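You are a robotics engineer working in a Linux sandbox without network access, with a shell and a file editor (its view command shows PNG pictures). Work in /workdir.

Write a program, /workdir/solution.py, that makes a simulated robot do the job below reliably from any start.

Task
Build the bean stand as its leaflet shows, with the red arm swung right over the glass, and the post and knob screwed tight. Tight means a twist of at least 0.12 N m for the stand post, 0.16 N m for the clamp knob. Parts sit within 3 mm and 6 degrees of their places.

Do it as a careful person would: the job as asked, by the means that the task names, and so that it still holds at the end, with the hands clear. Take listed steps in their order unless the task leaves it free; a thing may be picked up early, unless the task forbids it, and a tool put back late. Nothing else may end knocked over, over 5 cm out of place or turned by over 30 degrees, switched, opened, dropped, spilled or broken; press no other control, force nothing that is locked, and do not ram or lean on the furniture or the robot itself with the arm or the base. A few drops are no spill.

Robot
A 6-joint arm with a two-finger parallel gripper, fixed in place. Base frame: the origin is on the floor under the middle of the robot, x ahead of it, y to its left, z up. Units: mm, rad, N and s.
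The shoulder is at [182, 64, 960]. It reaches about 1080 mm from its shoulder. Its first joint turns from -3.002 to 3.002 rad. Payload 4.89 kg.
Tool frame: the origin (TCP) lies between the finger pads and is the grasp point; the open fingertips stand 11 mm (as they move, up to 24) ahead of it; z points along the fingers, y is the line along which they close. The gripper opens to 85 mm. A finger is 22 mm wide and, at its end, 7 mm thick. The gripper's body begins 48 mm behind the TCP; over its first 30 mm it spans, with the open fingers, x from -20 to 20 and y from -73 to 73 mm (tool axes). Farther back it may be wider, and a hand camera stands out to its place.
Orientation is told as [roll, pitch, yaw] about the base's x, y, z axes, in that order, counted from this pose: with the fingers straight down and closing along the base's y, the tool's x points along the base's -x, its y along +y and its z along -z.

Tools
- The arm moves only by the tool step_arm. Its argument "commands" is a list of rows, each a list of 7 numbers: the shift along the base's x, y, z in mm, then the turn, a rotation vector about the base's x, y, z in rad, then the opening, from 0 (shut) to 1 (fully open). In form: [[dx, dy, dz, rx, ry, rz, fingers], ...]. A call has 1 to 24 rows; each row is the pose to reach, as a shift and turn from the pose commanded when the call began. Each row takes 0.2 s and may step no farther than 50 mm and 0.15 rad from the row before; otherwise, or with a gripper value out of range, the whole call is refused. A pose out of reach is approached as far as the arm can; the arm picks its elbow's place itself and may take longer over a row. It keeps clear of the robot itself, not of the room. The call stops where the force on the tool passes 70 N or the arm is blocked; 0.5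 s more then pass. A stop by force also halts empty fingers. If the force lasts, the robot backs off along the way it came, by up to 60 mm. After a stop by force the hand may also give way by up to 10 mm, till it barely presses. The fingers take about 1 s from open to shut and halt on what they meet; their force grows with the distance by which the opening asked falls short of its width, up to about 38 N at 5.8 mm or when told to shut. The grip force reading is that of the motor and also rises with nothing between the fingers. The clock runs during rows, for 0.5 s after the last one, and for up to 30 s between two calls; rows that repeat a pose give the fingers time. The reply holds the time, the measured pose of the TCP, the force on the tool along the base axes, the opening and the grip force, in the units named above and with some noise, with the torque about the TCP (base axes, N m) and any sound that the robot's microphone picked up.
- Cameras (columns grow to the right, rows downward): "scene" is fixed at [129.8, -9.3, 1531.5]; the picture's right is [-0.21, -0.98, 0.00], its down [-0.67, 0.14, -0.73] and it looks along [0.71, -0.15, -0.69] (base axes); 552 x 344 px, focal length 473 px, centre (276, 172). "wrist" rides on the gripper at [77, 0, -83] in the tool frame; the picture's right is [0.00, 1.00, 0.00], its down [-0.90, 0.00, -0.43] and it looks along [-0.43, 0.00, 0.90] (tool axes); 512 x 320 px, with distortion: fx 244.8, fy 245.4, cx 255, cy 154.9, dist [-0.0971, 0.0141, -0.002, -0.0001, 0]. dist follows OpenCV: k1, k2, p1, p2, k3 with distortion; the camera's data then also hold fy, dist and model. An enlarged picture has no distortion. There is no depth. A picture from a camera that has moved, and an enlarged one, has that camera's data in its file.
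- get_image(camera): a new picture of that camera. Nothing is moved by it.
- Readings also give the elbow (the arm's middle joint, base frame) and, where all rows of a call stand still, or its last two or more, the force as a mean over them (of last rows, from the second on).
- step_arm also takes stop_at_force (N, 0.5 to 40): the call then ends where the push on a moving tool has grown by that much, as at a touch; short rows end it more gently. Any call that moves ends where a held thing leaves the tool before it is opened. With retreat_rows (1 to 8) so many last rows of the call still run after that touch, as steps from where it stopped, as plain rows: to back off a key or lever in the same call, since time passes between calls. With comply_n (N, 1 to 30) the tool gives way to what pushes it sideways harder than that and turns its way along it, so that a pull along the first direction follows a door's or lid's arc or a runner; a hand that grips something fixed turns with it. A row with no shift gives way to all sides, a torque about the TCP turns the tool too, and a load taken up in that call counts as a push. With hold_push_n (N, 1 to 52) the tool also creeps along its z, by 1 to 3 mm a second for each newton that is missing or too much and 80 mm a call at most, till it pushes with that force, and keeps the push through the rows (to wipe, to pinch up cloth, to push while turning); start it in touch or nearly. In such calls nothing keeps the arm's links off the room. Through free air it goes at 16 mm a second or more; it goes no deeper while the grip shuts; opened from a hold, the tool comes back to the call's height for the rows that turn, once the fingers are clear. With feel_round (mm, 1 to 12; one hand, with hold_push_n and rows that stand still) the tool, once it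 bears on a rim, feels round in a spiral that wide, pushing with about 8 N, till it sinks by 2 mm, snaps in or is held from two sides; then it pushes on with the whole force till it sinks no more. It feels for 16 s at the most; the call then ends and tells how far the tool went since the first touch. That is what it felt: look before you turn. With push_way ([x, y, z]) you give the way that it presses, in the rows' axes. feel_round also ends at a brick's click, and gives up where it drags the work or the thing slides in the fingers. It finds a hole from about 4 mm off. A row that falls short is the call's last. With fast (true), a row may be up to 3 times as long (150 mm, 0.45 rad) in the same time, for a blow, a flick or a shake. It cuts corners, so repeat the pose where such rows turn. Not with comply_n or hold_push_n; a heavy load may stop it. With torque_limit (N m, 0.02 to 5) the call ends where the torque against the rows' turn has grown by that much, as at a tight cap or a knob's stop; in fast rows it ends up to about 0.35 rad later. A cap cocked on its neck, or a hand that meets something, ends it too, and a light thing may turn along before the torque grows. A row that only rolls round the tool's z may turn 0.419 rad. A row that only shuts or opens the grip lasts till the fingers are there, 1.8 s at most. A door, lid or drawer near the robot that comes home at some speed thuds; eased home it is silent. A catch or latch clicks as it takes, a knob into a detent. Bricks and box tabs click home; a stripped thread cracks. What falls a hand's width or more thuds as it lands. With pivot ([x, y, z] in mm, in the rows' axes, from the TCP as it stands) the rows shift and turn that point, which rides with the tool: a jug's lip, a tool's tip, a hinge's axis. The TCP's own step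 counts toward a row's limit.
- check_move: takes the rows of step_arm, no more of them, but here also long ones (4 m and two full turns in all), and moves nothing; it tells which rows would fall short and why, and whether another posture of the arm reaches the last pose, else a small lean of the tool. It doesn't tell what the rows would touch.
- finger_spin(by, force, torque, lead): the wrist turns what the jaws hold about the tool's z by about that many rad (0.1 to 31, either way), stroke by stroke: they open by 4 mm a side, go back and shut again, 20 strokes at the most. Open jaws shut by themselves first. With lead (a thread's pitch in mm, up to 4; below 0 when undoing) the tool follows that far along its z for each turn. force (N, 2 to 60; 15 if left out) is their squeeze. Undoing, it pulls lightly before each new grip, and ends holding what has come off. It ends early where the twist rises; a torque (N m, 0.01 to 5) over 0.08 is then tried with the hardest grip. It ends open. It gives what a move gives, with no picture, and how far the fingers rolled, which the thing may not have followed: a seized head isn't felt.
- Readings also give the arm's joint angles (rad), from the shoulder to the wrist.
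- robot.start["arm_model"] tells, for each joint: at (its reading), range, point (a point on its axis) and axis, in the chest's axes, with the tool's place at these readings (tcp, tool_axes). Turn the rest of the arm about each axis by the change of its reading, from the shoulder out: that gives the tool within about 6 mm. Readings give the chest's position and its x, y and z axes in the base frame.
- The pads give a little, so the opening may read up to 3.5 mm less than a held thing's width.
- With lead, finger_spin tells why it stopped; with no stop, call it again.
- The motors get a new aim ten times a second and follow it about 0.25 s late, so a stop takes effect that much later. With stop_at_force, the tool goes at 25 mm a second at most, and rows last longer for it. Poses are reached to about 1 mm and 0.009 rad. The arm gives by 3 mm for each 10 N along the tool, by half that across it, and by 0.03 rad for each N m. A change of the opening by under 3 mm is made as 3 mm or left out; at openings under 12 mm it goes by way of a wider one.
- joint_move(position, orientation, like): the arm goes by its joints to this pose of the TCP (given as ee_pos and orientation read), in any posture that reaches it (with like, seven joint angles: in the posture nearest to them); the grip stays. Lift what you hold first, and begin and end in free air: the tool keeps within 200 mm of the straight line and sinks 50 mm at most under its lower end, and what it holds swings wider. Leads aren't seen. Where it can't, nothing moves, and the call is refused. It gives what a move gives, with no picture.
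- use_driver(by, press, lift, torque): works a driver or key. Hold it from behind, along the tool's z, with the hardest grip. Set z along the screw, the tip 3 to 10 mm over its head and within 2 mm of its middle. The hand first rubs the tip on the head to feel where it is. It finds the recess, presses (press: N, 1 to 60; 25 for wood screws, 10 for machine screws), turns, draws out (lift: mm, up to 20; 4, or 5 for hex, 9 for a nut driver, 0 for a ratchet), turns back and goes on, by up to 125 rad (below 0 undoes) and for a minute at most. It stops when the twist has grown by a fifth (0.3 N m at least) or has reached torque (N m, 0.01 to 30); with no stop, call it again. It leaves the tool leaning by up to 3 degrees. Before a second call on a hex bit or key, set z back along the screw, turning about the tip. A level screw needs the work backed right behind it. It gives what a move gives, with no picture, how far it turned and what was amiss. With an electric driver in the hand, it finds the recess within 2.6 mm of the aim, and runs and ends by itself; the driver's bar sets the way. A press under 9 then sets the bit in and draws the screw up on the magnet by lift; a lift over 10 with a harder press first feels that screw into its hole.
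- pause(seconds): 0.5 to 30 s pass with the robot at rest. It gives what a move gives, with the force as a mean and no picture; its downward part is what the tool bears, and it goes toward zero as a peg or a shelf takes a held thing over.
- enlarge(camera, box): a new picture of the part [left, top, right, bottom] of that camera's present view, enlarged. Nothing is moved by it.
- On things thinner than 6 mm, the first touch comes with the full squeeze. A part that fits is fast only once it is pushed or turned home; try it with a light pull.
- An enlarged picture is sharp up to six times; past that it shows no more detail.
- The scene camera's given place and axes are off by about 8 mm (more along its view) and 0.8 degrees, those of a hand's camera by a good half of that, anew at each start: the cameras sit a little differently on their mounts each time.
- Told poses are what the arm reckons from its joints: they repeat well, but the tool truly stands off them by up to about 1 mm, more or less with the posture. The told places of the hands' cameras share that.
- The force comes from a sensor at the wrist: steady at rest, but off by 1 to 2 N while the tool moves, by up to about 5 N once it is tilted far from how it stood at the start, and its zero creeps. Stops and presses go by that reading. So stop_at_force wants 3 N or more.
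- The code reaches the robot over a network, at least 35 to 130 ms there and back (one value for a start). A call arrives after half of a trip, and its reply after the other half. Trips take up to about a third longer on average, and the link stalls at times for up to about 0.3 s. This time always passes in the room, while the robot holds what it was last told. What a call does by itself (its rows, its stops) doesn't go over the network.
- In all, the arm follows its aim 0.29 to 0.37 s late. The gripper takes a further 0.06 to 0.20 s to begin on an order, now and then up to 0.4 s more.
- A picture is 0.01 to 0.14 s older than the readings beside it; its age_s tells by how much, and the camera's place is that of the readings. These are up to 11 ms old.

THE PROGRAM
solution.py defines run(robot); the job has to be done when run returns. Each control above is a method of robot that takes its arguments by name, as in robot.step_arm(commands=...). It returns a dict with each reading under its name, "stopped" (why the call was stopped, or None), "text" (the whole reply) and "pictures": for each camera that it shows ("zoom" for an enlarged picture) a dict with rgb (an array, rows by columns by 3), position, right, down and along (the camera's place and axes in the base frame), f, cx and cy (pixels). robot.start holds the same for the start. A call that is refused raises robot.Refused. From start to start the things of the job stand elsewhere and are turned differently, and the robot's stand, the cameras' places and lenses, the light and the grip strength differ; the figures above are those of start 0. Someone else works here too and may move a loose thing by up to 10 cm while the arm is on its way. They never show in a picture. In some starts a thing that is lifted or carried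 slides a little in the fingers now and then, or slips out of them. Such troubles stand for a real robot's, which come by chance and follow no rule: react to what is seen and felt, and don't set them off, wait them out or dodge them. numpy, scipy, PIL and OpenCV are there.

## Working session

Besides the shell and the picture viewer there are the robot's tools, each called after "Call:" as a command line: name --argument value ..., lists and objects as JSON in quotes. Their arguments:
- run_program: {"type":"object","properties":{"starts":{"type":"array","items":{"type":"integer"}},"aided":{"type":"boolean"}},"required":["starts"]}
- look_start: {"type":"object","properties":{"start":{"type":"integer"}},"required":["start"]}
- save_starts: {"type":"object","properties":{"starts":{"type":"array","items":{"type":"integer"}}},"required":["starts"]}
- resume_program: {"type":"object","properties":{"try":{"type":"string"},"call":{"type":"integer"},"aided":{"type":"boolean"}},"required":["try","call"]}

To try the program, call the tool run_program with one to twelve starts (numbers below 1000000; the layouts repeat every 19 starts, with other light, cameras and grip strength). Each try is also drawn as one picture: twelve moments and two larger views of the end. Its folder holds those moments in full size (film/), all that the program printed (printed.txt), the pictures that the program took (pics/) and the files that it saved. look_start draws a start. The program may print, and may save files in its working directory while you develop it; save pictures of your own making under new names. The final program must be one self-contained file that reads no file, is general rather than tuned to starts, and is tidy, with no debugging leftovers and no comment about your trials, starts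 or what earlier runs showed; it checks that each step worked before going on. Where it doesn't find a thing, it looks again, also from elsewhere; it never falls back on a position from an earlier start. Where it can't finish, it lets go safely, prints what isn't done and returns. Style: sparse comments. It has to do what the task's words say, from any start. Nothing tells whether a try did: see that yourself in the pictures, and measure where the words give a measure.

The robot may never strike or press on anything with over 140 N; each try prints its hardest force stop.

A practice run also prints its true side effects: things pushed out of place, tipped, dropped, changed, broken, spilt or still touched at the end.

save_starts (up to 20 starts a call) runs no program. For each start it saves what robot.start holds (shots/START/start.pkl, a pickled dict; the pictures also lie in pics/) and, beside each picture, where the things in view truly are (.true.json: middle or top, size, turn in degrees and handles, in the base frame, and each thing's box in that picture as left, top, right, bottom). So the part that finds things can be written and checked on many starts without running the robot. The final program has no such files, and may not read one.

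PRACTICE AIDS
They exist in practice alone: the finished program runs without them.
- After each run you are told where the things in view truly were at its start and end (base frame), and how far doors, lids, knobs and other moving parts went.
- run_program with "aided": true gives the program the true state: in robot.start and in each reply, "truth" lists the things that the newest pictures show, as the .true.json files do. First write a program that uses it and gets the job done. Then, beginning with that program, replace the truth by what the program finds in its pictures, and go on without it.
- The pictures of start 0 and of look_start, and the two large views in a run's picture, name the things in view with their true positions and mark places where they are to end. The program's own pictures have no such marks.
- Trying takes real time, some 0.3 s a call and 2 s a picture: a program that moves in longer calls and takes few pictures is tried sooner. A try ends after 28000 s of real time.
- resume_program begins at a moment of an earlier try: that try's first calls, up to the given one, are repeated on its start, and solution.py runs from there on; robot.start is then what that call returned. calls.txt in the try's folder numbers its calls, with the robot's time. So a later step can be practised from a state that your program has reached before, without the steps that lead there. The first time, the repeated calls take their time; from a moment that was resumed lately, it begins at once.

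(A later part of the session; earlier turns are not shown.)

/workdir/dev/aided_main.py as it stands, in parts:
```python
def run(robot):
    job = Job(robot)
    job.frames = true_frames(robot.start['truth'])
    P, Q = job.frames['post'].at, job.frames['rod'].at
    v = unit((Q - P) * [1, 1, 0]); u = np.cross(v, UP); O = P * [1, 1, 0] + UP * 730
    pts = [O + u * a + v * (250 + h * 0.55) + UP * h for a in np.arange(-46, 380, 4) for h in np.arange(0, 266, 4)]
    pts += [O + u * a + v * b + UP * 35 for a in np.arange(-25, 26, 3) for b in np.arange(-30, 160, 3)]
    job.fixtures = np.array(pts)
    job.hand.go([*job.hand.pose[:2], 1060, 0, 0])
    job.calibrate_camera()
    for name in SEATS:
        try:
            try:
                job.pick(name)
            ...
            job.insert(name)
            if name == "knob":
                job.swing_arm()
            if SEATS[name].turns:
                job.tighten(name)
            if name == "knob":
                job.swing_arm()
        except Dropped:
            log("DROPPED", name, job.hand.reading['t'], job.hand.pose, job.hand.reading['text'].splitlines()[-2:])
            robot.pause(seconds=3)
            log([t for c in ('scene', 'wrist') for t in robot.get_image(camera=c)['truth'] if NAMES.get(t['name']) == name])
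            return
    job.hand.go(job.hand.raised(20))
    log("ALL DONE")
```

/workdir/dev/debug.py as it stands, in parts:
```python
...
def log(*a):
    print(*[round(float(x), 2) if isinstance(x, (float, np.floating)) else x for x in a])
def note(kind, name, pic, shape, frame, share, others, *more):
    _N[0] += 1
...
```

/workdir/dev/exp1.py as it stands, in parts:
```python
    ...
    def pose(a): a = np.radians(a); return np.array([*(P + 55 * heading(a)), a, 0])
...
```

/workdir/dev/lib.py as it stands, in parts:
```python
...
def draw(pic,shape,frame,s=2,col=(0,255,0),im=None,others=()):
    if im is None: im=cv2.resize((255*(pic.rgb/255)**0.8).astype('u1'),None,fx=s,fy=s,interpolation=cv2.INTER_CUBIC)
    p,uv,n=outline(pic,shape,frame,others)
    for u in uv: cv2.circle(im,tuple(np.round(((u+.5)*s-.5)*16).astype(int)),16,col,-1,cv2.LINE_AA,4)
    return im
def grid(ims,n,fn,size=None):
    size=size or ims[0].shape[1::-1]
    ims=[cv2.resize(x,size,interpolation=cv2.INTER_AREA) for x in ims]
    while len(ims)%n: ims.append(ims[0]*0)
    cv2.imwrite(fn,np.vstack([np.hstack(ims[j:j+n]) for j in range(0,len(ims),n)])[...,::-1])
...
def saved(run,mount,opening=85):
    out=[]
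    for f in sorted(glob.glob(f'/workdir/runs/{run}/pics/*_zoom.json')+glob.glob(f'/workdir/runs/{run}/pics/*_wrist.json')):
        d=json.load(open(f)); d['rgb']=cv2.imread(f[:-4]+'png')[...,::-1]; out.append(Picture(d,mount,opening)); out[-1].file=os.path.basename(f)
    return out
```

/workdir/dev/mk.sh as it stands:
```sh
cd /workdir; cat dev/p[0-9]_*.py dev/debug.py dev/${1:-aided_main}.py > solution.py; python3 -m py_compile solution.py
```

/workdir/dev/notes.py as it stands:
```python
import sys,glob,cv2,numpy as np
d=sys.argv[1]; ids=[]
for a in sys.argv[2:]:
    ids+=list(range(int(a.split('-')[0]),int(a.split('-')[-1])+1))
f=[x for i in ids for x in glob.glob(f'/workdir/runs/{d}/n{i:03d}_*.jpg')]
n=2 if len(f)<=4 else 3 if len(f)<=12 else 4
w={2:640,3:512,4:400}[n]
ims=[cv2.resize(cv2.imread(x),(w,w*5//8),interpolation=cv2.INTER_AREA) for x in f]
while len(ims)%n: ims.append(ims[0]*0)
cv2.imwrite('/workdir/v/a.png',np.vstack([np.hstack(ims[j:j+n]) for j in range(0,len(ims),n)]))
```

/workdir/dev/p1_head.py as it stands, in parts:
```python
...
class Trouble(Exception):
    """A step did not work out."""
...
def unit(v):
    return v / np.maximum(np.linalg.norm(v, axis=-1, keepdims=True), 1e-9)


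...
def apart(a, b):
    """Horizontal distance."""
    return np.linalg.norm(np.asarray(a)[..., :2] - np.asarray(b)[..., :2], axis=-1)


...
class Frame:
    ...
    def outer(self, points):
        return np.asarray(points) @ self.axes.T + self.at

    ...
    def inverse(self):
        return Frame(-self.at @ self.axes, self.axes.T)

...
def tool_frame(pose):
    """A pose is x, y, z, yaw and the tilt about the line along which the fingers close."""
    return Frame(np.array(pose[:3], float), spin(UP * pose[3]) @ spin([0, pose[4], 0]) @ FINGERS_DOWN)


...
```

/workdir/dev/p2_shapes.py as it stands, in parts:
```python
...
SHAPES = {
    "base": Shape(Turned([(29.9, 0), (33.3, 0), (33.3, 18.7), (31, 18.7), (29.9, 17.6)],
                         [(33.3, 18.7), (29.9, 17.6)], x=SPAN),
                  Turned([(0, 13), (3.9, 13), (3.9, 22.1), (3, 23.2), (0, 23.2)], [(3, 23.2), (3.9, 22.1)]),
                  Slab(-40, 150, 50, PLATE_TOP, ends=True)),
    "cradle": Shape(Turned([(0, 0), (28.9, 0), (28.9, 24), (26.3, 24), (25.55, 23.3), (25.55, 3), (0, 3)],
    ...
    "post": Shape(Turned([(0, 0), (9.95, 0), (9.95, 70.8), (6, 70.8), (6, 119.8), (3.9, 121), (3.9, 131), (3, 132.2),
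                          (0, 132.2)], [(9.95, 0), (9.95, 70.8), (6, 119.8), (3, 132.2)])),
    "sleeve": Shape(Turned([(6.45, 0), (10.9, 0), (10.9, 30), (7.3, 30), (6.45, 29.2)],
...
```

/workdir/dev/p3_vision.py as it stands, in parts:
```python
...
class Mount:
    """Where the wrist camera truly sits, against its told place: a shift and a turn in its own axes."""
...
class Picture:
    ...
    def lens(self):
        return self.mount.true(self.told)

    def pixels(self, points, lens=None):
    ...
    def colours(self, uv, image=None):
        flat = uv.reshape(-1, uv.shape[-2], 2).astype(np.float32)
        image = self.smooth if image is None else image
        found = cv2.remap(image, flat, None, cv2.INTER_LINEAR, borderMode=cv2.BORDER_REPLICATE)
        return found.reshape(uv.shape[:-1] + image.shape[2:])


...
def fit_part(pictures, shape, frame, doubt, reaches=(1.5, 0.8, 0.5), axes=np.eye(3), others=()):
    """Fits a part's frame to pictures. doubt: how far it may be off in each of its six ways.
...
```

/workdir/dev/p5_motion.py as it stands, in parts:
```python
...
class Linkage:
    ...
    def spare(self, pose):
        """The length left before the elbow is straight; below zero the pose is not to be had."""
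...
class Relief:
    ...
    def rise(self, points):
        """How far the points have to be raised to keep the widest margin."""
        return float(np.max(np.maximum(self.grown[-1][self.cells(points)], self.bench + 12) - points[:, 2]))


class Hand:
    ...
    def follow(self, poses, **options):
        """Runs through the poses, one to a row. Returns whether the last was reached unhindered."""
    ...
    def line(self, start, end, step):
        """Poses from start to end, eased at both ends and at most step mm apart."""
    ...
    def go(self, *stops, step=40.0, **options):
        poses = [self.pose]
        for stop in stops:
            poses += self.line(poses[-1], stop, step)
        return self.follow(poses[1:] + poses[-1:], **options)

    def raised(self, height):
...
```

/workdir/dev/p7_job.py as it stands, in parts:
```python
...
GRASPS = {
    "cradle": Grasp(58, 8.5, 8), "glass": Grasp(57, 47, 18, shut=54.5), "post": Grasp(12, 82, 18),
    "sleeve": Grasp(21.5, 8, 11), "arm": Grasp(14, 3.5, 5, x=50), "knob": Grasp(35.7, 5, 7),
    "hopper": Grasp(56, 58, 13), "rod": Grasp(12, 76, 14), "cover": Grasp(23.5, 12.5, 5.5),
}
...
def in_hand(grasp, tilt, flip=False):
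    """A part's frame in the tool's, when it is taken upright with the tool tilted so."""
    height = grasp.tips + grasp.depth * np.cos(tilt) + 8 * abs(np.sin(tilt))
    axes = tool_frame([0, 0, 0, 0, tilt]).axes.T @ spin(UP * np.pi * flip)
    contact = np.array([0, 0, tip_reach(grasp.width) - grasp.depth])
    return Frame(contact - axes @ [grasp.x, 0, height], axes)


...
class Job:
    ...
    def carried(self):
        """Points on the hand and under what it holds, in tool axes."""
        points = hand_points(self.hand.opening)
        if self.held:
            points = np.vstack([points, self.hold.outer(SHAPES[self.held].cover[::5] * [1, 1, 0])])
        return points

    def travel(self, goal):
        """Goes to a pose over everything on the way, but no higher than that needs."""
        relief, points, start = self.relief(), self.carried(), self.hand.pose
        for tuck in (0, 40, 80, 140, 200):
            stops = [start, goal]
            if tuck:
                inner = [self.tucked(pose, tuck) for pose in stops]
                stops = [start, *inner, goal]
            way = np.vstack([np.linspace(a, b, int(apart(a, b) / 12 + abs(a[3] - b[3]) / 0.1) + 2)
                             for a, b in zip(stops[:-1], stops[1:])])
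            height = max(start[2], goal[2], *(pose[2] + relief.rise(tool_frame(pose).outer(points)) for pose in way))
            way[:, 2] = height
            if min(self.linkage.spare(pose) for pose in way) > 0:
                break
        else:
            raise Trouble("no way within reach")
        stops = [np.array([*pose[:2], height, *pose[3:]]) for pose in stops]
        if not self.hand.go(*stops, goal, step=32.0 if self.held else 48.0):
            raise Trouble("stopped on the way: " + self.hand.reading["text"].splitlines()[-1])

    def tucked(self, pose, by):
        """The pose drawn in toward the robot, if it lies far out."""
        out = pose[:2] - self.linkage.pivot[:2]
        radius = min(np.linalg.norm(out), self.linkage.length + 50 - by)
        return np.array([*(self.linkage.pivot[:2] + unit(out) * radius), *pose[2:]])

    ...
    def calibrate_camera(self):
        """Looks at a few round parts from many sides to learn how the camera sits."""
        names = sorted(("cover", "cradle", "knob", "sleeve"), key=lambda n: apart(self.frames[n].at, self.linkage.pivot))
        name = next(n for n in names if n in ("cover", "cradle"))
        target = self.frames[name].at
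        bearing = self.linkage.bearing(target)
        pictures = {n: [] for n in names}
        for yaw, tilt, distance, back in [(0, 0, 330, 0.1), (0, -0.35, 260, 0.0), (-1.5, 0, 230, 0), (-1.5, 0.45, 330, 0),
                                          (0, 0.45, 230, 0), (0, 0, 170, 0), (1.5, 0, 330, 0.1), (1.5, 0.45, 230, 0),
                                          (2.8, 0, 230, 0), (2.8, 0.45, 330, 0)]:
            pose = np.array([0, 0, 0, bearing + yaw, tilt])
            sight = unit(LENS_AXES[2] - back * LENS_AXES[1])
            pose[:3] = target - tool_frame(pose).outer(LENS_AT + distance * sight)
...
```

Call:
run_program --starts '[4,13,0,9]' --aided true

```text
start 4: the program crashed; ended at 114 s after 77 calls; force stops 0; side effects: bs post is still touched; picture: runs/016_start4/film.png
truly, at the start (base frame, mm): stand base middle [791.0, 67.0, 741.0], turned -38.0 degrees; glass cradle middle [999.0, -140.0, 742.0], turned 173.0 degrees; measuring glass middle [951.0, -38.0, 763.0], turned -58.0 degrees; spacer sleeve middle [734.0, -44.0, 745.0], turned -5.0 degrees; swing arm middle [626.0, 12.0, 741.0], turned -59.0 degrees; bean hopper middle [506.0, 15.0, 772.0], turned 123.0 degrees; stopper rod middle [578.0, 140.0, 806.0], turned -45.0 degrees; hopper cover middle [783.0, -104.0, 742.0], turned 111.0 degrees; stand post middle [537.0, 99.0, 800.0], turned -45.0 degrees; clamp knob middle [687.0, -127.0, 741.0], turned -26.0 degrees; blue bulb adapter middle [387.0, 172.0, 777.0], turned -45.0 degrees; green bulb adapter middle [443.0, 228.0, 777.0], turned -45.0 degrees; red bulb middle [326.0, 233.0, 772.0], turned -45.0 degrees; blue bulb middle [383.0, 289.0, 772.0], turned -45.0 degrees; dome night light middle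 [265.0, 293.0, 773.0], turned -45.0 degrees
truly, at the end (base frame, mm): stand base middle [791.0, 67.0, 741.0], turned -38.0 degrees; glass cradle middle [826.0, 39.0, 756.0], turned -171.0 degrees; measuring glass middle [827.0, 40.0, 781.0], turned -55.0 degrees; spacer sleeve middle [734.0, -44.0, 745.0], turned -5.0 degrees; swing arm middle [626.0, 12.0, 741.0], turned -59.0 degrees; bean hopper middle [506.0, 15.0, 772.0], turned 123.0 degrees; stopper rod middle [578.0, 140.0, 806.0], turned -45.0 degrees; hopper cover middle [783.0, -104.0, 742.0], turned 111.0 degrees; stand post middle [746.0, 101.0, 819.0], turned -66.0 degrees; clamp knob middle [687.0, -127.0, 741.0], turned -26.0 degrees; bean stand leaflet middle [898.0, 228.0, 863.0], turned -45.0 degrees; green bulb adapter middle [443.0, 228.0, 777.0], turned -45.0 degrees; blue bulb adapter middle [387.0, 172.0, 777.0], turned -45.0 degrees; lens box middle [951.0, -209.0, 739.0], turned 43.0 degrees; fuse box middle [884.0, -276.0, 739.0], turned 39.0 degrees; blue bulb middle [383.0, 289.0, 772.0], turned -45.0 degrees
truly, parts that move: brown mailer left inner wall turns from 90 (shut) to 0 (open) degrees: 0 at the start, 0 to 0 on the way, 0 at the end; brown mailer left wall top turns from 90 (shut) to 0 (open) degrees: 0 at the start, 0 to 0 on the way, 0 at the end; brown mailer left outer wall turns from 90 (shut) to 0 (open) degrees: -0 at the start, -0 to -0 on the way, -0 at the end; brown mailer left back ear turns from 90 (shut) to 0 (open) degrees: 0 at the start, 0 to 0 on the way, 0 at the end; brown mailer left lid wing turns from 90 (shut) to 0 (open) degrees: 0 at the start, 0 to 0 on the way, 0 at the end
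 10), ('cradle', 2)]
  [1] measure cradle [ 998.57 -139.27  730.22] 0.95 [0. 0.] [-0.43  0.73 -0.29]
gripped cradle [0.13 0.08 0.46] 57.6 36.4 [-0.42 -0.3 ]
  [2] measure base [746.35  99.85 730.43] 0.8 [0. 0.] [-1.31 -1.02 -0.08]
  [3] hold cradle [871.78  34.2  763.59] 0.91 [ 0.12 -0.05  1.65] [-0.06 -0.13  0.02]
  [4] hold cradle [826.24  39.52 753.82] 0.88 [ 0.09  0.03 -0.1 ] [-0.05  0.03  0.02]
over seat cradle [0.34 0.27 4.19] [-0.07  0.04] [-0.12 -0.3 ]
inserted cradle [ 0.32 -0.06 -0.59] [-0.6, 0.3, 1.9] stopped in row 8: the force on the tool changed by as much as was asked; the commanded pose now lies on the row's line, as far along as the tool got
  [5] measure cradle [826.19  39.78 744.64] 0.89 [0. 0.] [0.29 0.53 0.01]
placed cradle [0.29 0.53 0.01] [0. 0.] 0.0
  [6] measure glass [951.16 -37.04 730.65] 0.65 [0. 0.] [0.16 0.96 0.14]
gripped glass [ 0.43  0.18 -0.  ] 56.9 5.4 [-0.19  0.  ]
  [7] measure cradle [826.55  39.35 744.45] 0.98 [0. 0.] [ 0.37 -0.42 -0.19]
  [8] hold glass [860.4   71.2  784.09] 0.51 [ 0.69 -0.12 -0.06] [-0.02 -0.12 -0.  ]
  [9] hold glass [826.87  39.84 772.86] 0.57 [ 0.11 -0.05 -0.07] [-0.22  0.04 -0.  ]
over seat glass [0.32 0.48 4.22] [-0.25 -0.27] [-0.12  0.  ]
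inserted glass [ 0.36 -0.03 -2.16] [0.7, -0.2, 0.5] None
  [10] measure glass [826.29  40.08 749.17] 0.65 [0. 0.] [-0.26  0.72  0.53]
placed glass [-0.26  0.72  0.53] [0. 0.] 0.0
  [11] measure post [537.35  99.46 734.51] 0.79 [0. 0.] [0.35 0.46 0.01]
gripped post [ 0.03  0.6  -0.11] 12.0 36.7 [0.32 0.  ]
  [12] measure base [747.04 100.96 730.43] 0.71 [0. 0.] [0.68 1.12 0.  ]
  [13] hold post [795.4   98.02 769.39] 0.64 [-3.77  0.21 -0.5 ] [-0.06 -2.89 -0.  ]
  [14] hold post [747.23 100.83 758.62] 0.44 [ 0.21 -0.3  -0.41] [ 0.01 -0.01  0.  ]
over seat post [ 0.19 -0.13  4.38] [-0.11  0.16] [-0.05  0.05]
inserted post [-0.28 -0.8   9.43] [0.2, 0.2, 0.3] stopped in row 6: the force on the tool changed by as much as was asked; the commanded pose now lies on the row's line, as far along as the tool got
Traceback (most recent call last):
  File "solution.py", line 1145, in run
    job.insert(name)
    ~~~~~~~~~~^^^^^^
  File "solution.py", line 976, in insert
    raise Trouble(f"the {name} did not go in")
<run_path>.Trouble: the post did not go in

start 13: the program crashed; ended at 98 s after 58 calls; force stops 0; side effects: bs post is still touched; picture: runs/016_start13/film.png
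truly, at the start (base frame, mm): stand base middle [975.0, 129.0, 741.0], turned -44.0 degrees; glass cradle middle [1013.0, -176.0, 742.0], turned 145.0 degrees; measuring glass middle [859.0, -59.0, 763.0], turned -6.0 degrees; spacer sleeve middle [924.0, -227.0, 745.0], turned -39.0 degrees; swing arm middle [756.0, 23.0, 741.0], turned -56.0 degrees; bean hopper middle [819.0, 310.0, 772.0], turned 125.0 degrees; stopper rod middle [755.0, 175.0, 806.0], turned -45.0 degrees; hopper cover middle [813.0, 109.0, 742.0], turned -136.0 degrees; stand post middle [714.0, 134.0, 800.0], turned -45.0 degrees; clamp knob middle [590.0, 118.0, 741.0], turned 84.0 degrees; dome night light middle [442.0, 329.0, 773.0], turned -45.0 degrees; yellow bulb adapter middle [499.0, 385.0, 777.0], turned -45.0 degrees; red bulb middle [503.0, 268.0, 772.0], turned -45.0 degrees; blue bulb middle [559.0, 325.0, 772.0], turned -45.0 degrees; blue bulb adapter middle [564.0, 207.0, 777.0], turned -45.0 degrees; green bulb adapter middle [620.0, 264.0, 777.0], turned -45.0 degrees
truly, at the end (base frame, mm): stand base middle [975.0, 129.0, 741.0], turned -44.0 degrees; glass cradle middle [1007.0, 97.0, 756.0], turned 162.0 degrees; measuring glass middle [1007.0, 97.0, 781.0], turned 7.0 degrees; spacer sleeve middle [924.0, -227.0, 745.0], turned -39.0 degrees; swing arm middle [756.0, 23.0, 741.0], turned -56.0 degrees; bean hopper middle [819.0, 310.0, 772.0], turned 125.0 degrees; stopper rod middle [755.0, 175.0, 806.0], turned -45.0 degrees; hopper cover middle [813.0, 109.0, 742.0], turned -136.0 degrees; stand post middle [714.0, 134.0, 800.0], turned -45.0 degrees; clamp knob middle [590.0, 118.0, 741.0], turned 84.0 degrees; green bulb adapter middle [620.0, 264.0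, 777.0], turned -45.0 degrees; blue bulb adapter middle [564.0, 207.0, 777.0], turned -45.0 degrees; blue bulb middle [559.0, 325.0, 772.0], turned -45.0 degrees; bean stand leaflet middle [1092.0, 250.0, 863.0], turned -45.0 degrees
truly, parts that move: brown mailer left inner wall turns from 90 (shut) to 0 (open) degrees: 0 at the start, 0 to 0 on the way, 0 at the end; brown mailer left back ear turns from 90 (shut) to 0 (open) degrees: 0 at the start, 0 to 0 on the way, 0 at the end; brown mailer left lid wing turns from 90 (shut) to 0 (open) degrees: 0 at the start, 0 to 0 on the way, 0 at the end; brown mailer lid turns from 90 (shut) to 0 (open) degrees: -0 at the start, -0 to -0 on the way, -0 at the end; brown mailer left wall top turns from 90 (shut) to 0 (open) degrees: 0 at the start, 0 to 0 on the way, 0 at the end; brown mailer left outer wall turns from 90 (shut) to 0 (open) degrees: -0 at the start, -0 to -0 on the way, -0 at the end; brown mailer left front ear turns from 90 (shut) to 0 (open) degrees: -0 at the start, -0 to -0 on the way, -0 at the end
calibrated [ 1.36 -5.66 -4.61] [ 0.18  0.33 -0.84] 730.66 0.11 [('knob', 2), ('cover', 6)]
  [1] measure cradle [1012.89 -176.12  730.67] 0.94 [0. 0.] [-0.11 -0.12  0.01]
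gripped cradle [ 0.06  0.08 -0.01] 57.7 33.0 [-0.32 -0.3 ]
  [2] measure base [934.47 165.48 730.84] 0.8 [0. 0.] [-0.97 -1.73  0.18]
  [3] hold cradle [1038.75  131.75  791.47] 0.92 [ 0.37 -0.14  0.25] [ 0.13 -0.42 -0.04]
  [4] hold cradle [1007.66   97.26  754.39] 0.91 [ 0.02 -0.02 -0.01] [ 0.08  0.04 -0.03]
over seat cradle [0.47 0.43 4.35] [0.05 0.5 ] [-0.04 -0.29]
inserted cradle [-0.43  0.19 -0.63] [-0.3, -0.1, 0.5] None
  [5] measure cradle [1007.09   97.19  745.05] 0.95 [0. 0.] [-0.1   0.36  0.01]
placed cradle [-0.1   0.36  0.01] [0. 0.] 0.0
  [6] measure glass [859.8  -59.21 730.82] 0.56 [0. 0.] [ 0.8  -0.21  0.15]
gripped glass [-0.12  0.11  0.19] 56.2 3.7 [-0.24 -0.3 ]
  [7] measure cradle [1006.83   96.58  744.85] 0.92 [0. 0.] [-0.26 -0.61 -0.21]
  [8] hold glass [1036.53   60.72  784.5 ] 0.57 [ 0.04 -0.19  0.42] [-0.02 -0.49  0.01]
  [9] hold glass [1007.5    96.33  773.16] 0.6 [ 0.05 -0.01 -0.12] [ 0.02 -0.09 -0.01]
over seat glass [ 0.67 -0.25  4.11] [-0.1   0.28] [-0.04 -0.29]
inserted glass [-0.14 -0.37 -1.8 ] [0.3, -0.8, 0.4] None
  [10] measure glass [1006.4    96.43  749.53] 0.57 [0. 0.] [-0.43 -0.15  0.49]
placed glass [-0.43 -0.15  0.49] [0. 0.] 0.0
  [11] measure post [714.5  134.08 734.66] 0.74 [0. 0.] [ 0.5   0.08 -0.01]
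gripped post [ 0.29 -0.31  0.05] 11.8 34.0 [0.26 0.  ]
Traceback (most recent call last):
  File "solution.py", line 1145, in run
    job.insert(name)
    ~~~~~~~~~~^^^^^^
  File "solution.py", line 968, in insert
    yaw = self.bring(name)
  File "solution.py", line 953, in bring
    self.travel(self.vantage(guide, over, self.mouth(name)))
    ~~~~~~~~~~~^^^^^^^^^^^^^^^^^^^^^^^^^^^^^^^^^^^^^^^^^^^^^
  File "solution.py", line 814, in travel
    raise Trouble("no way within reach")
<run_path>.Trouble: no way within reach

start 0: the program ran to its end; ended at 85 s after 57 calls; force stops 0; side effects: bs glass is still touched; picture: runs/016_start0/film.png
truly, at the start (base frame, mm): stand base middle [928.0, 89.0, 741.0], turned -51.0 degrees; glass cradle middle [988.0, -206.0, 742.0], turned -1.0 degrees; measuring glass middle [1019.0, -63.0, 763.0], turned -11.0 degrees; spacer sleeve middle [940.0, -95.0, 745.0], turned 146.0 degrees; swing arm middle [806.0, 40.0, 741.0], turned -70.0 degrees; bean hopper middle [641.0, 1.0, 772.0], turned -46.0 degrees; stopper rod middle [720.0, 140.0, 806.0], turned -45.0 degrees; hopper cover middle [759.0, -117.0, 742.0], turned -127.0 degrees; stand post middle [679.0, 99.0, 800.0], turned -45.0 degrees; clamp knob middle [690.0, -80.0, 741.0], turned -118.0 degrees
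truly, at the end (base frame, mm): stand base middle [928.0, 89.0, 741.0], turned -51.0 degrees; glass cradle middle [957.0, 55.0, 756.0], turned 14.0 degrees; measuring glass middle [1019.0, -64.0, 763.0], turned -11.0 degrees; spacer sleeve middle [940.0, -95.0, 745.0], turned 146.0 degrees; lens box middle [1092.0, -209.0, 739.0], turned 43.0 degrees; fuse box middle [1025.0, -276.0, 739.0], turned 39.0 degrees; brown mailer left inner wall middle [1087.0, -301.0, 731.0], turned to 0.0 degrees (shut 90.0, open 0.0); bean stand leaflet middle [1056.0, 215.0, 863.0], turned -45.0 degrees; brown mailer left wall top middle [1110.0, -324.0, 731.0], turned to 0.0 degrees (shut 90.0, open 0.0); parcel tape roll middle [1301.0, 14.0, 754.0], turned 135.0 degrees; brown mailer left lid wing middle [1268.0, -240.0, 731.0], turned to 0.0 degrees (shut 90.0, open 0.0); brown mailer left outer wall middle [1133.0, -347.0, 731.0], turned to -0.0 degrees (shut 90.0, open 0.0); brown mailer left front ear middle [1079.0, -413.0, 731.0], turned to -0.0 degrees (shut 90.0, open 0.0); brown mailer back wall middle [1281.0, -373.0, 731.0], turned to -0.0 degrees (shut 90.0, open 0.0); brown mailer lid middle [1341.0, -314.0, 731.0], turned to -0.0 degrees (shut 90.0, open 0.0); brown mailer middle [1220.0, -434.0, 731.0], turned -45.0 degrees
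truly, parts that move: brown mailer left inner wall turns from 90 (shut) to 0 (open) degrees: 0 at the start, 0 to 0 on the way, 0 at the end; brown mailer left wall top turns from 90 (shut) to 0 (open) degrees: 0 at the start, 0 to 0 on the way, 0 at the end; brown mailer left outer wall turns from 90 (shut) to 0 (open) degrees: -0 at the start, -0 to -0 on the way, -0 at the end; brown mailer left front ear turns from 90 (shut) to 0 (open) degrees: -0 at the start, -0 to -0 on the way, -0 at the end; brown mailer left back ear turns from 90 (shut) to 0 (open) degrees: 0 at the start, 0 to 0 on the way, 0 at the end; brown mailer left lid wing turns from 90 (shut) to 0 (open) degrees: 0 at the start, 0 to 0 on the way, 0 at the end; brown mailer back wall turns from 90 (shut) to 0 (open) degrees: -0 at the start, -0 to -0 on the way, -0 at the end; brown mailer lid turns from 90 (shut) to 0 (open) degrees: -0 at the start, -0 to -0 on the way, -0 at the end
calibrated [1.59 6.06 7.81] [-0.47  0.11 -0.31] 729.98 0.12 [('knob', 4), ('cover', 10), ('sleeve', 2), ('cradle', 2)]
  [1] measure cradle [ 987.42 -206.39  729.89] 0.91 [0. 0.] [-0.58 -0.39 -0.09]
gripped cradle [-0.25 -0.31  0.69] 58.0 37.4 [-0.36 -0.3 ]
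  [2] measure base [892.14 130.34 730.08] 0.78 [0. 0.] [-1.25 -1.41  0.1 ]
  [3] hold cradle [984.04  16.38 788.36] 0.89 [-0.43 -0.11  0.7 ] [ 0.08 -0.11 -0.03]
  [4] hold cradle [956.5   54.   753.11] 0.91 [-0.03 -0.01  0.02] [ 0.04 -0.03 -0.01]
over seat cradle [0.04 0.23 3.83] [-0.26  0.4 ] [-0.09 -0.3 ]
inserted cradle [ 0.23  0.41 -0.35] [0.8, -0.5, -0.3] None
  [5] measure cradle [956.26  54.04 744.07] 0.9 [0. 0.] [-0.2   0.28 -0.2 ]
placed cradle [-0.2   0.28 -0.2 ] [0. 0.] 0.0
  [6] measure glass [1018.89  -63.94  730.22] 0.61 [0. 0.] [-0.11 -0.94  0.24]
DROPPED glass 81.5 [1018.1  -64.   798.7   -0.2   -0.3] ['chest axes: [[1.0, 0.0, 0.0], [0.0, 1.0, 0.0], [0.0, 0.0, 1.0]]', 'stopped in row 3: the held thing left the tool; the commanded pose is now the measured one']
[{'name': 'measuring glass', 'centre': [1019.0, -64.0, 763.0], 'size': [58.0, 58.0, 66.0], 'yaw': -11.0, 'tilt': 0, 'foot_top_z': [730.0, 796.0]}, {'name': 'measuring glass', 'centre': [1019.0, -64.0, 763.0], 'size': [58.0, 58.0, 66.0], 'yaw': -11.0, 'tilt': 0, 'foot_top_z': [730.0, 796.0]}]

start 9: the program crashed; ended at 15 s after 9 calls; force stops 0; side effects: none; picture: runs/016_start9/film.png
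truly, at the start (base frame, mm): stand base middle [860.0, 6.0, 741.0], turned 149.0 degrees; glass cradle middle [933.0, -220.0, 742.0], turned -63.0 degrees; measuring glass middle [796.0, -135.0, 763.0], turned -117.0 degrees; spacer sleeve middle [716.0, -164.0, 745.0], turned 88.0 degrees; swing arm middle [679.0, -61.0, 741.0], turned 14.0 degrees; bean hopper middle [521.0, 60.0, 772.0], turned -93.0 degrees; stopper rod middle [649.0, 69.0, 806.0], turned -45.0 degrees; hopper cover middle [1047.0, -192.0, 742.0], turned -67.0 degrees; stand post middle [608.0, 28.0, 800.0], turned -45.0 degrees; clamp knob middle [735.0, -227.0, 741.0], turned 132.0 degrees; blue bulb adapter middle [457.0, 101.0, 777.0], turned -45.0 degrees; green bulb adapter middle [514.0, 158.0, 777.0], turned -45.0 degrees; red bulb middle [397.0, 162.0, 772.0], turned -45.0 degrees
truly, at the end (base frame, mm): stand base middle [860.0, 6.0, 741.0], turned 149.0 degrees; glass cradle middle [933.0, -220.0, 742.0], turned -63.0 degrees; measuring glass middle [796.0, -135.0, 763.0], turned -117.0 degrees; spacer sleeve middle [716.0, -164.0, 745.0], turned 88.0 degrees; swing arm middle [679.0, -61.0, 741.0], turned 14.0 degrees; bean hopper middle [521.0, 60.0, 772.0], turned -93.0 degrees; hopper cover middle [1047.0, -192.0, 742.0], turned -67.0 degrees; clamp knob middle [735.0, -227.0, 741.0], turned 132.0 degrees; lens box middle [1022.0, -279.0, 739.0], turned 43.0 degrees; fuse box middle [955.0, -346.0, 739.0], turned 39.0 degrees; brown mailer left inner wall middle [1017.0, -372.0, 731.0], turned to 0.0 degrees (shut 90.0, open 0.0); brown mailer left wall top middle [1040.0, -395.0, 731.0], turned to 0.0 degrees (shut 90.0, open 0.0); brown mailer left outer wall middle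 [1063.0, -418.0, 731.0], turned to -0.0 degrees (shut 90.0, open 0.0); brown mailer left back ear middle [1128.0, -364.0, 731.0], turned to 0.0 degrees (shut 90.0, open 0.0); brown mailer left front ear middle [1009.0, -484.0, 731.0], turned to -0.0 degrees (shut 90.0, open 0.0); parcel tape roll middle [1230.0, -57.0, 754.0], turned 135.0 degrees
truly, parts that move: brown mailer left inner wall turns from 90 (shut) to 0 (open) degrees: 0 at the start, 0 to 0 on the way, 0 at the end; brown mailer left wall top turns from 90 (shut) to 0 (open) degrees: 0 at the start, 0 to 0 on the way, 0 at the end; brown mailer left outer wall turns from 90 (shut) to 0 (open) degrees: -0 at the start, -0 to -0 on the way, -0 at the end; brown mailer left back ear turns from 90 (shut) to 0 (open) degrees: 0 at the start, 0 to 0 on the way, 0 at the end; brown mailer left front ear turns from 90 (shut) to 0 (open) degrees: -0 at the start, -0 to -0 on the way, -0 at the end
no way within reach
no way within reach
Traceback (most recent call last):
  File "solution.py", line 1137, in run
    job.calibrate_camera()
    ~~~~~~~~~~~~~~~~~~~~^^
  File "solution.py", line 1087, in calibrate_camera
    bench, scatter = calibrate(self.mount, sightings, self.bench)
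                     ~~~~~~~~~^^^^^^^^^^^^^^^^^^^^^^^^^^^^^^^^^^^
  File "solution.py", line 456, in calibrate
    raise Trouble("too few sightings to calibrate the camera")
<run_path>.Trouble: too few sightings to calibrate the camera
```

```bash
cd /workdir; python3 dev/notes.py 016_start4 11-14
```

```text
(no output)
```

View /workdir/v/a.png

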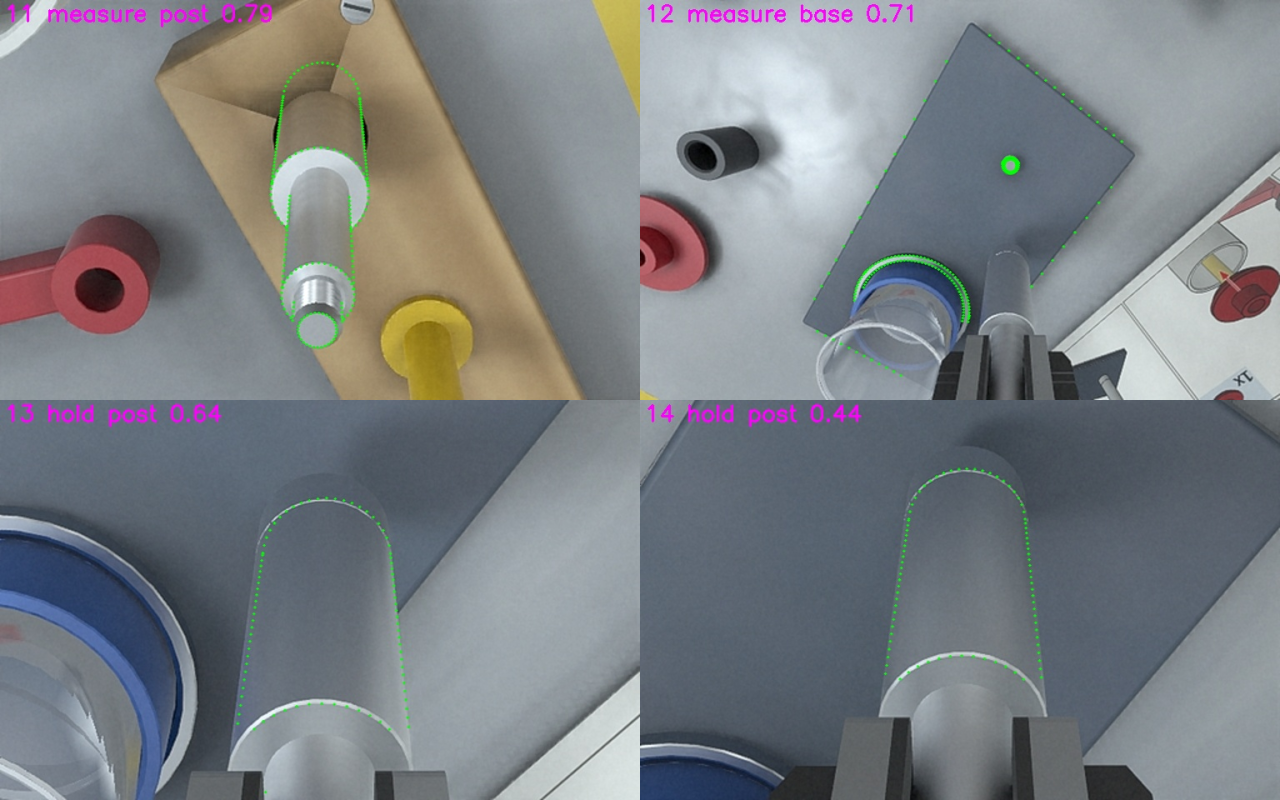

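```bash
cd /workdir; cat >> dev/lib.py <<'E'
def noted(run,i,m,opening):
    P=[p for p in saved(run,m,opening) if 'zoom' in p.file]
    ref=cv2.resize(cv2.imread(glob.glob(f'/workdir/runs/{run}/n{i:03d}_*.jpg')[0]),(64,40),interpolation=cv2.INTER_AREA)[...,::-1].astype(float)
    return min(P,key=lambda p:np.abs(cv2.resize(255*(p.rgb/255)**.8,(64,40),interpolation=cv2.INTER_AREA)-ref).mean())
def mount_of(run):
    for fn in ('log.txt','printed.txt'):
        if os.path.exists(f'/workdir/runs/{run}/{fn}'):
            for l in open(f'/workdir/runs/{run}/{fn}'):
                if l.startswith('calibrated'):
                    v=[float(x) for x in re.findall(r'-?\d+\.\d*',l)[:6]]; m=Mount(); m.error=np.r_[v[:3],np.radians(v[3:])]; return m
E
cat > dev/t7.py <<'E'
exec(open('/workdir/dev/lib.py').read())
hold=in_hand(GRASPS['post'],0); ims=[]
for run,ids in (('016_start4',(13,14)),('010_start5',(19,20))):
    m=mount_of(run)
    for i in ids:
        p=noted(run,i,m,12)
        S=SHAPES['post']
        f,share,_=fit_part([p],S,p.tool@hold,[1,.4,1,.004,.01,.004],(1.0,.8,.5),p.tool.axes)
        print(run,i,(p.tool.inverse()@f).at-hold.at,share)
        # profile along the camera-side line
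        d=unit((p.lens.at-f.at)*[1,1,0]); hs=np.arange(-4,76,0.25)
        pts=f.at+d*9.95+hs[:,None]*f.axes[:,2]
        c=p.colours(p.pixels(pts)[None])[0].mean(1)
        g=np.abs(np.gradient(c)); k=[j for j in range(1,len(g)-1) if g[j]>=g[j-1] and g[j]>g[j+1] and g[j]>0.5]
        print([(hs[j],round(float(np.gradient(c)[j]),1)) for j in k])
        ims.append(draw(p,S,f,2))
grid(ims,2,'v/a.png',(700,438))
E
python3 dev/t7.py
```

```text
016_start4 13 [ 0.62 -0.16 -0.93] 0.8486492037773132
[(np.float64(-0.25), -1.5), (np.float64(11.0), 12.0), (np.float64(12.0), -11.1), (np.float64(24.0), 0.5), (np.float64(29.0), 0.5), (np.float64(38.0), 0.5), (np.float64(39.25), -0.7), (np.float64(48.0), -0.5), (np.float64(67.75), 0.7), (np.float64(70.0), 29.9), (np.float64(70.75), -15.5), (np.float64(72.25), 0.9), (np.float64(73.25), -0.9), (np.float64(74.0), 0.9)]
016_start4 14 [ 0.51 -0.21 -0.64] 0.7546926736831665
[(np.float64(0.5), 2.7), (np.float64(11.0), 8.9), (np.float64(11.5), 9.4), (np.float64(12.5), -8.8), (np.float64(24.5), 0.5), (np.float64(27.5), 0.6), (np.float64(34.25), 0.8), (np.float64(50.75), 0.5), (np.float64(59.25), 0.7), (np.float64(60.25), -0.7), (np.float64(61.25), 0.8), (np.float64(63.25), -0.6), (np.float64(64.5), 0.9), (np.float64(67.5), 0.5), (np.float64(70.25), 23.2), (np.float64(71.25), -18.3), (np.float64(74.75), 0.6)]
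010_start5 19 [ 0.3  -0.02 -0.64] 0.8254454731941223
[(np.float64(0.0), -1.1), (np.float64(11.0), 9.2), (np.float64(12.25), -9.2), (np.float64(70.75), 31.5), (np.float64(71.75), -14.7), (np.float64(74.0), 0.8), (np.float64(75.0), -1.0)]
010_start5 20 [ 0.28 -0.04 -0.61] 0.8470428586006165
[(np.float64(0.0), 2.9), (np.float64(11.0), 9.3), (np.float64(12.25), -8.4), (np.float64(70.75), 30.9), (np.float64(71.75), -16.7), (np.float64(74.0), 0.8), (np.float64(75.0), -0.8)]
```

```bash
cd /workdir; python3 - <<'E'
s=open('dev/p2_shapes.py').read()
s=s.replace('''(0, 132.2)], [(9.95, 0), (9.95, 70.8), (6, 119.8), (3, 132.2)])),''','''(0, 132.2)], [(9.95, 0), (9.95, 11.1), (9.95, 12.25), (9.95, 70.6), (6, 119.8), (3, 132.2)])),''')
open('dev/p2_shapes.py','w').write(s)
s=open('dev/p7_job.py').read()
s=s.replace("shut=54.5","shut=52")
a=s.index('    def travel(self'); b=s.index('    def tucked(')
s=s[:a]+'''    def route(self, start, goal):
        """Stops that lead to a pose over everything on the way, but no higher than that needs."""
        relief, points = self.relief(), self.carried()
        for tuck, legs in [(0, 1), (0, 2), (0, 4), (40, 1), (80, 1), (80, 2), (140, 2), (200, 3)]:
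            corners = [start, self.tucked(start, tuck), self.tucked(goal, tuck), goal] if tuck else [start, goal]
            marks = np.vstack([np.linspace(a, b, legs + 1)[:-1] for a, b in zip(corners[:-1], corners[1:])] + [goal])
            stops = []
            for a, b in zip(marks[:-1], marks[1:]):
                way = np.linspace(a, b, int(apart(a, b) / 12 + np.hypot(*(a - b)[3:]) / 0.08) + 2)
                least = max(pose[2] + relief.rise(tool_frame(pose).outer(points)) for pose in way)
                way[:, 2] = np.linspace(max(a[2], least), max(b[2], least), len(way))
                if min(self.linkage.spare(pose) for pose in way) < 0:
                    break
                stops += [way[0], way[-1]]
            else:
                return [*stops, goal]
        raise Trouble("no way within reach")

    def travel(self, goal):
        if not self.hand.go(*self.route(self.hand.pose, goal), step=32.0 if self.held else 48.0):
            raise Trouble("the arm was stopped on its way")

'''+s[b:]
s=s.replace('''        names = sorted(("cover", "cradle", "knob", "sleeve"), key=lambda n: apart(self.frames[n].at, self.linkage.pivot))
        name = next(n for n in names if n in ("cover", "cradle"))
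''','''        names = ("cover", "cradle", "knob", "sleeve")
        name = min(names, key=lambda n: abs(apart(self.frames[n].at, self.linkage.pivot) - 600) + 25 * names.index(n))
''')
open('dev/p7_job.py','w').write(s)
s=open('dev/p5_motion.py').read()
s=s.replace('''        for stop in stops:
            poses += self.line(poses[-1], stop, step)
        return self.follow(poses[1:] + poses[-1:], **options)''','''        for stop in stops:
            if not np.allclose(poses[-1], stop, atol=1e-3):
                poses += self.line(poses[-1], stop, step)
        return self.follow(poses[1:] + poses[-1:], **options)''')
open('dev/p5_motion.py','w').write(s)
s=open('dev/debug.py').read()
s=s.replace('''    print(*[round(float(x), 2) if isinstance(x, (float, np.floating)) else x for x in a])
''','''    with open('log.txt', 'a') as f:
        print(*[round(float(x), 2) if isinstance(x, (float, np.floating)) else x for x in a], file=f)
''')
open('dev/debug.py','w').write(s)
s=open('dev/aided_main.py').read()
s=s.replace("def run(robot):","def run(robot):\n    try:\n        run1(robot)\n    except Exception as e:\n        log(traceback.format_exc()); print('FAILED', repr(e))\ndef run1(robot):")
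s=s.replace('''            log("DROPPED", name,''','''            print("DROPPED", name)
            log("DROPPED", name,''').replace('log("ALL DONE")','print("ALL DONE")')
open('dev/aided_main.py','w').write(s)
E
sh dev/mk.sh
```

```text
(no output)
```

Call:
run_program --starts '[4,13,0,9]' --aided true

```text
start 4: the program ran to its end; ended at 265 s after 129 calls; force stops 0; side effects: bs spacer is still touched; picture: runs/017_start4/film.png
truly, at the start (base frame, mm): stand base middle [791.0, 67.0, 741.0], turned -38.0 degrees; glass cradle middle [999.0, -140.0, 742.0], turned 173.0 degrees; measuring glass middle [951.0, -38.0, 763.0], turned -58.0 degrees; spacer sleeve middle [734.0, -44.0, 745.0], turned -5.0 degrees; swing arm middle [626.0, 12.0, 741.0], turned -59.0 degrees; bean hopper middle [506.0, 15.0, 772.0], turned 123.0 degrees; stopper rod middle [578.0, 140.0, 806.0], turned -45.0 degrees; hopper cover middle [783.0, -104.0, 742.0], turned 111.0 degrees; stand post middle [537.0, 99.0, 800.0], turned -45.0 degrees; clamp knob middle [687.0, -127.0, 741.0], turned -26.0 degrees; blue bulb adapter middle [387.0, 172.0, 777.0], turned -45.0 degrees; green bulb adapter middle [443.0, 228.0, 777.0], turned -45.0 degrees; red bulb middle [326.0, 233.0, 772.0], turned -45.0 degrees; blue bulb middle [383.0, 289.0, 772.0], turned -45.0 degrees; dome night light middle [265.0, 293.0, 773.0], turned -45.0 degrees
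truly, at the end (base frame, mm): stand base middle [790.0, 67.0, 741.0], turned -38.0 degrees; glass cradle middle [826.0, 39.0, 756.0], turned -171.0 degrees; measuring glass middle [826.0, 39.0, 781.0], turned -55.0 degrees; spacer sleeve middle [748.0, 101.0, 878.0], turned -22.0 degrees; swing arm middle [626.0, 12.0, 741.0], turned -59.0 degrees; bean hopper middle [506.0, 15.0, 772.0], turned 123.0 degrees; stopper rod middle [578.0, 140.0, 806.0], turned -45.0 degrees; hopper cover middle [783.0, -104.0, 742.0], turned 111.0 degrees; stand post middle [747.0, 101.0, 810.0], turned -66.0 degrees; clamp knob middle [697.0, -60.0, 741.0], turned -31.0 degrees; bean stand leaflet middle [898.0, 228.0, 863.0], turned -45.0 degrees; green bulb adapter middle [443.0, 228.0, 777.0], turned -45.0 degrees; blue bulb adapter middle [387.0, 172.0, 777.0], turned -45.0 degrees; lens box middle [951.0, -209.0, 739.0], turned 43.0 degrees; blue bulb middle [383.0, 289.0, 772.0], turned -45.0 degrees; fuse box middle [884.0, -276.0, 739.0], turned 39.0 degrees
truly, parts that move: brown mailer left inner wall turns from 90 (shut) to 0 (open) degrees: 0 at the start, 0 to 0 on the way, 0 at the end; brown mailer left wall top turns from 90 (shut) to 0 (open) degrees: 0 at the start, 0 to 0 on the way, 0 at the end; brown mailer left outer wall turns from 90 (shut) to 0 (open) degrees: -0 at the start, -0 to -0 on the way, -0 at the end; brown mailer left back ear turns from 90 (shut) to 0 (open) degrees: 0 at the start, 0 to 0 on the way, 0 at the end; brown mailer left lid wing turns from 90 (shut) to 0 (open) degrees: 0 at the start, 0 to 0 on the way, 0 at the end
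FAILED Trouble('the sleeve did not go in')

start 13: the program ran to its end; ended at 300 s after 140 calls; force stops 0; side effects: bs spacer is still touched; picture: runs/017_start13/film.png
truly, at the start (base frame, mm): stand base middle [975.0, 129.0, 741.0], turned -44.0 degrees; glass cradle middle [1013.0, -176.0, 742.0], turned 145.0 degrees; measuring glass middle [859.0, -59.0, 763.0], turned -6.0 degrees; spacer sleeve middle [924.0, -227.0, 745.0], turned -39.0 degrees; swing arm middle [756.0, 23.0, 741.0], turned -56.0 degrees; bean hopper middle [819.0, 310.0, 772.0], turned 125.0 degrees; stopper rod middle [755.0, 175.0, 806.0], turned -45.0 degrees; hopper cover middle [813.0, 109.0, 742.0], turned -136.0 degrees; stand post middle [714.0, 134.0, 800.0], turned -45.0 degrees; clamp knob middle [590.0, 118.0, 741.0], turned 84.0 degrees; dome night light middle [442.0, 329.0, 773.0], turned -45.0 degrees; yellow bulb adapter middle [499.0, 385.0, 777.0], turned -45.0 degrees; red bulb middle [503.0, 268.0, 772.0], turned -45.0 degrees; blue bulb middle [559.0, 325.0, 772.0], turned -45.0 degrees; blue bulb adapter middle [564.0, 207.0, 777.0], turned -45.0 degrees; green bulb adapter middle [620.0, 264.0, 777.0], turned -45.0 degrees
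truly, at the end (base frame, mm): stand base middle [975.0, 129.0, 741.0], turned -44.0 degrees; glass cradle middle [1008.0, 97.0, 756.0], turned 161.0 degrees; measuring glass middle [1007.0, 96.0, 781.0], turned 6.0 degrees; spacer sleeve middle [937.0, 167.0, 878.0], turned -13.0 degrees; swing arm middle [756.0, 23.0, 741.0], turned -56.0 degrees; bean hopper middle [819.0, 310.0, 772.0], turned 125.0 degrees; stopper rod middle [755.0, 175.0, 806.0], turned -45.0 degrees; hopper cover middle [813.0, 109.0, 742.0], turned -136.0 degrees; stand post middle [936.0, 167.0, 810.0], turned -58.0 degrees; clamp knob middle [590.0, 118.0, 741.0], turned 84.0 degrees; bean stand leaflet middle [1092.0, 250.0, 863.0], turned -45.0 degrees; green bulb adapter middle [620.0, 264.0, 777.0], turned -45.0 degrees; blue bulb adapter middle [564.0, 207.0, 777.0], turned -45.0 degrees; lens box middle [1128.0, -173.0, 739.0], turned 43.0 degrees; parcel tape roll middle [1336.0, 49.0, 754.0], turned 135.0 degrees
truly, parts that move: brown mailer left inner wall turns from 90 (shut) to 0 (open) degrees: 0 at the start, 0 to 0 on the way, 0 at the end; brown mailer left back ear turns from 90 (shut) to 0 (open) degrees: 0 at the start, 0 to 0 on the way, 0 at the end; brown mailer left lid wing turns from 90 (shut) to 0 (open) degrees: 0 at the start, 0 to 0 on the way, 0 at the end; brown mailer lid turns from 90 (shut) to 0 (open) degrees: -0 at the start, -0 to -0 on the way, -0 at the end; brown mailer left wall top turns from 90 (shut) to 0 (open) degrees: 0 at the start, 0 to 0 on the way, 0 at the end; brown mailer left outer wall turns from 90 (shut) to 0 (open) degrees: -0 at the start, -0 to -0 on the way, -0 at the end; brown mailer left front ear turns from 90 (shut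) to 0 (open) degrees: -0 at the start, -0 to -0 on the way, -0 at the end
FAILED Trouble('the sleeve did not go in')

start 0: the program ran to its end; ended at 104 s after 75 calls; force stops 0; side effects: none; picture: runs/017_start0/film.png
truly, at the start (base frame, mm): stand base middle [928.0, 89.0, 741.0], turned -51.0 degrees; glass cradle middle [988.0, -206.0, 742.0], turned -1.0 degrees; measuring glass middle [1019.0, -63.0, 763.0], turned -11.0 degrees; spacer sleeve middle [940.0, -95.0, 745.0], turned 146.0 degrees; swing arm middle [806.0, 40.0, 741.0], turned -70.0 degrees; bean hopper middle [641.0, 1.0, 772.0], turned -46.0 degrees; stopper rod middle [720.0, 140.0, 806.0], turned -45.0 degrees; hopper cover middle [759.0, -117.0, 742.0], turned -127.0 degrees; stand post middle [679.0, 99.0, 800.0], turned -45.0 degrees; clamp knob middle [690.0, -80.0, 741.0], turned -118.0 degrees
truly, at the end (base frame, mm): stand base middle [928.0, 89.0, 741.0], turned -51.0 degrees; glass cradle middle [957.0, 54.0, 756.0], turned 15.0 degrees; measuring glass middle [957.0, 55.0, 781.0], turned -4.0 degrees; spacer sleeve middle [940.0, -95.0, 745.0], turned 146.0 degrees; swing arm middle [799.0, 38.0, 741.0], turned -58.0 degrees; bean hopper middle [641.0, 1.0, 772.0], turned -46.0 degrees; stopper rod middle [720.0, 140.0, 806.0], turned -45.0 degrees; hopper cover middle [759.0, -117.0, 742.0], turned -127.0 degrees; stand post middle [755.0, -5.0, 745.0], turned -71.0 degrees; clamp knob middle [690.0, -80.0, 741.0], turned -118.0 degrees; bean stand leaflet middle [1056.0, 215.0, 863.0], turned -45.0 degrees; lens box middle [1092.0, -209.0, 739.0], turned 43.0 degrees; fuse box middle [1025.0, -276.0, 739.0], turned 39.0 degrees
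truly, parts that move: brown mailer left inner wall turns from 90 (shut) to 0 (open) degrees: 0 at the start, 0 to 0 on the way, 0 at the end; brown mailer left wall top turns from 90 (shut) to 0 (open) degrees: 0 at the start, 0 to 0 on the way, 0 at the end; brown mailer left outer wall turns from 90 (shut) to 0 (open) degrees: -0 at the start, -0 to -0 on the way, -0 at the end; brown mailer left front ear turns from 90 (shut) to 0 (open) degrees: -0 at the start, -0 to -0 on the way, -0 at the end
DROPPED post

start 9: the program ran to its end; ended at 323 s after 169 calls; force stops 0; side effects: bs arm is still touched; picture: runs/017_start9/film.png
truly, at the start (base frame, mm): stand base middle [860.0, 6.0, 741.0], turned 149.0 degrees; glass cradle middle [933.0, -220.0, 742.0], turned -63.0 degrees; measuring glass middle [796.0, -135.0, 763.0], turned -117.0 degrees; spacer sleeve middle [716.0, -164.0, 745.0], turned 88.0 degrees; swing arm middle [679.0, -61.0, 741.0], turned 14.0 degrees; bean hopper middle [521.0, 60.0, 772.0], turned -93.0 degrees; stopper rod middle [649.0, 69.0, 806.0], turned -45.0 degrees; hopper cover middle [1047.0, -192.0, 742.0], turned -67.0 degrees; stand post middle [608.0, 28.0, 800.0], turned -45.0 degrees; clamp knob middle [735.0, -227.0, 741.0], turned 132.0 degrees; blue bulb adapter middle [457.0, 101.0, 777.0], turned -45.0 degrees; green bulb adapter middle [514.0, 158.0, 777.0], turned -45.0 degrees; red bulb middle [397.0, 162.0, 772.0], turned -45.0 degrees
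truly, at the end (base frame, mm): stand base middle [860.0, 6.0, 741.0], turned 149.0 degrees; glass cradle middle [821.0, 29.0, 756.0], turned -49.0 degrees; measuring glass middle [821.0, 29.0, 781.0], turned -105.0 degrees; spacer sleeve middle [907.0, -22.0, 830.0], turned 118.0 degrees; swing arm middle [862.0, 5.0, 874.0], turned 149.0 degrees; bean hopper middle [521.0, 60.0, 772.0], turned -93.0 degrees; stopper rod middle [649.0, 69.0, 806.0], turned -45.0 degrees; hopper cover middle [1047.0, -192.0, 742.0], turned -67.0 degrees; stand post middle [907.0, -22.0, 810.0], turned -74.0 degrees; clamp knob middle [735.0, -227.0, 741.0], turned 132.0 degrees; bean stand leaflet middle [970.0, 158.0, 863.0], turned -45.0 degrees; lens box middle [1022.0, -279.0, 739.0], turned 43.0 degrees; parcel tape roll middle [1230.0, -57.0, 754.0], turned 135.0 degrees; green bulb adapter middle [514.0, 158.0, 777.0], turned -45.0 degrees; blue bulb adapter middle [457.0, 101.0, 777.0], turned -45.0 degrees
truly, parts that move: brown mailer left inner wall turns from 90 (shut) to 0 (open) degrees: 0 at the start, 0 to 0 on the way, 0 at the end; brown mailer left wall top turns from 90 (shut) to 0 (open) degrees: 0 at the start, 0 to 0 on the way, 0 at the end; brown mailer left outer wall turns from 90 (shut) to 0 (open) degrees: -0 at the start, -0 to -0 on the way, -0 at the end; brown mailer left back ear turns from 90 (shut) to 0 (open) degrees: 0 at the start, 0 to 0 on the way, 0 at the end; brown mailer left lid wing turns from 90 (shut) to 0 (open) degrees: 0 at the start, 0 to 0 on the way, 0 at the end
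FAILED Trouble('the arm did not go in')
```

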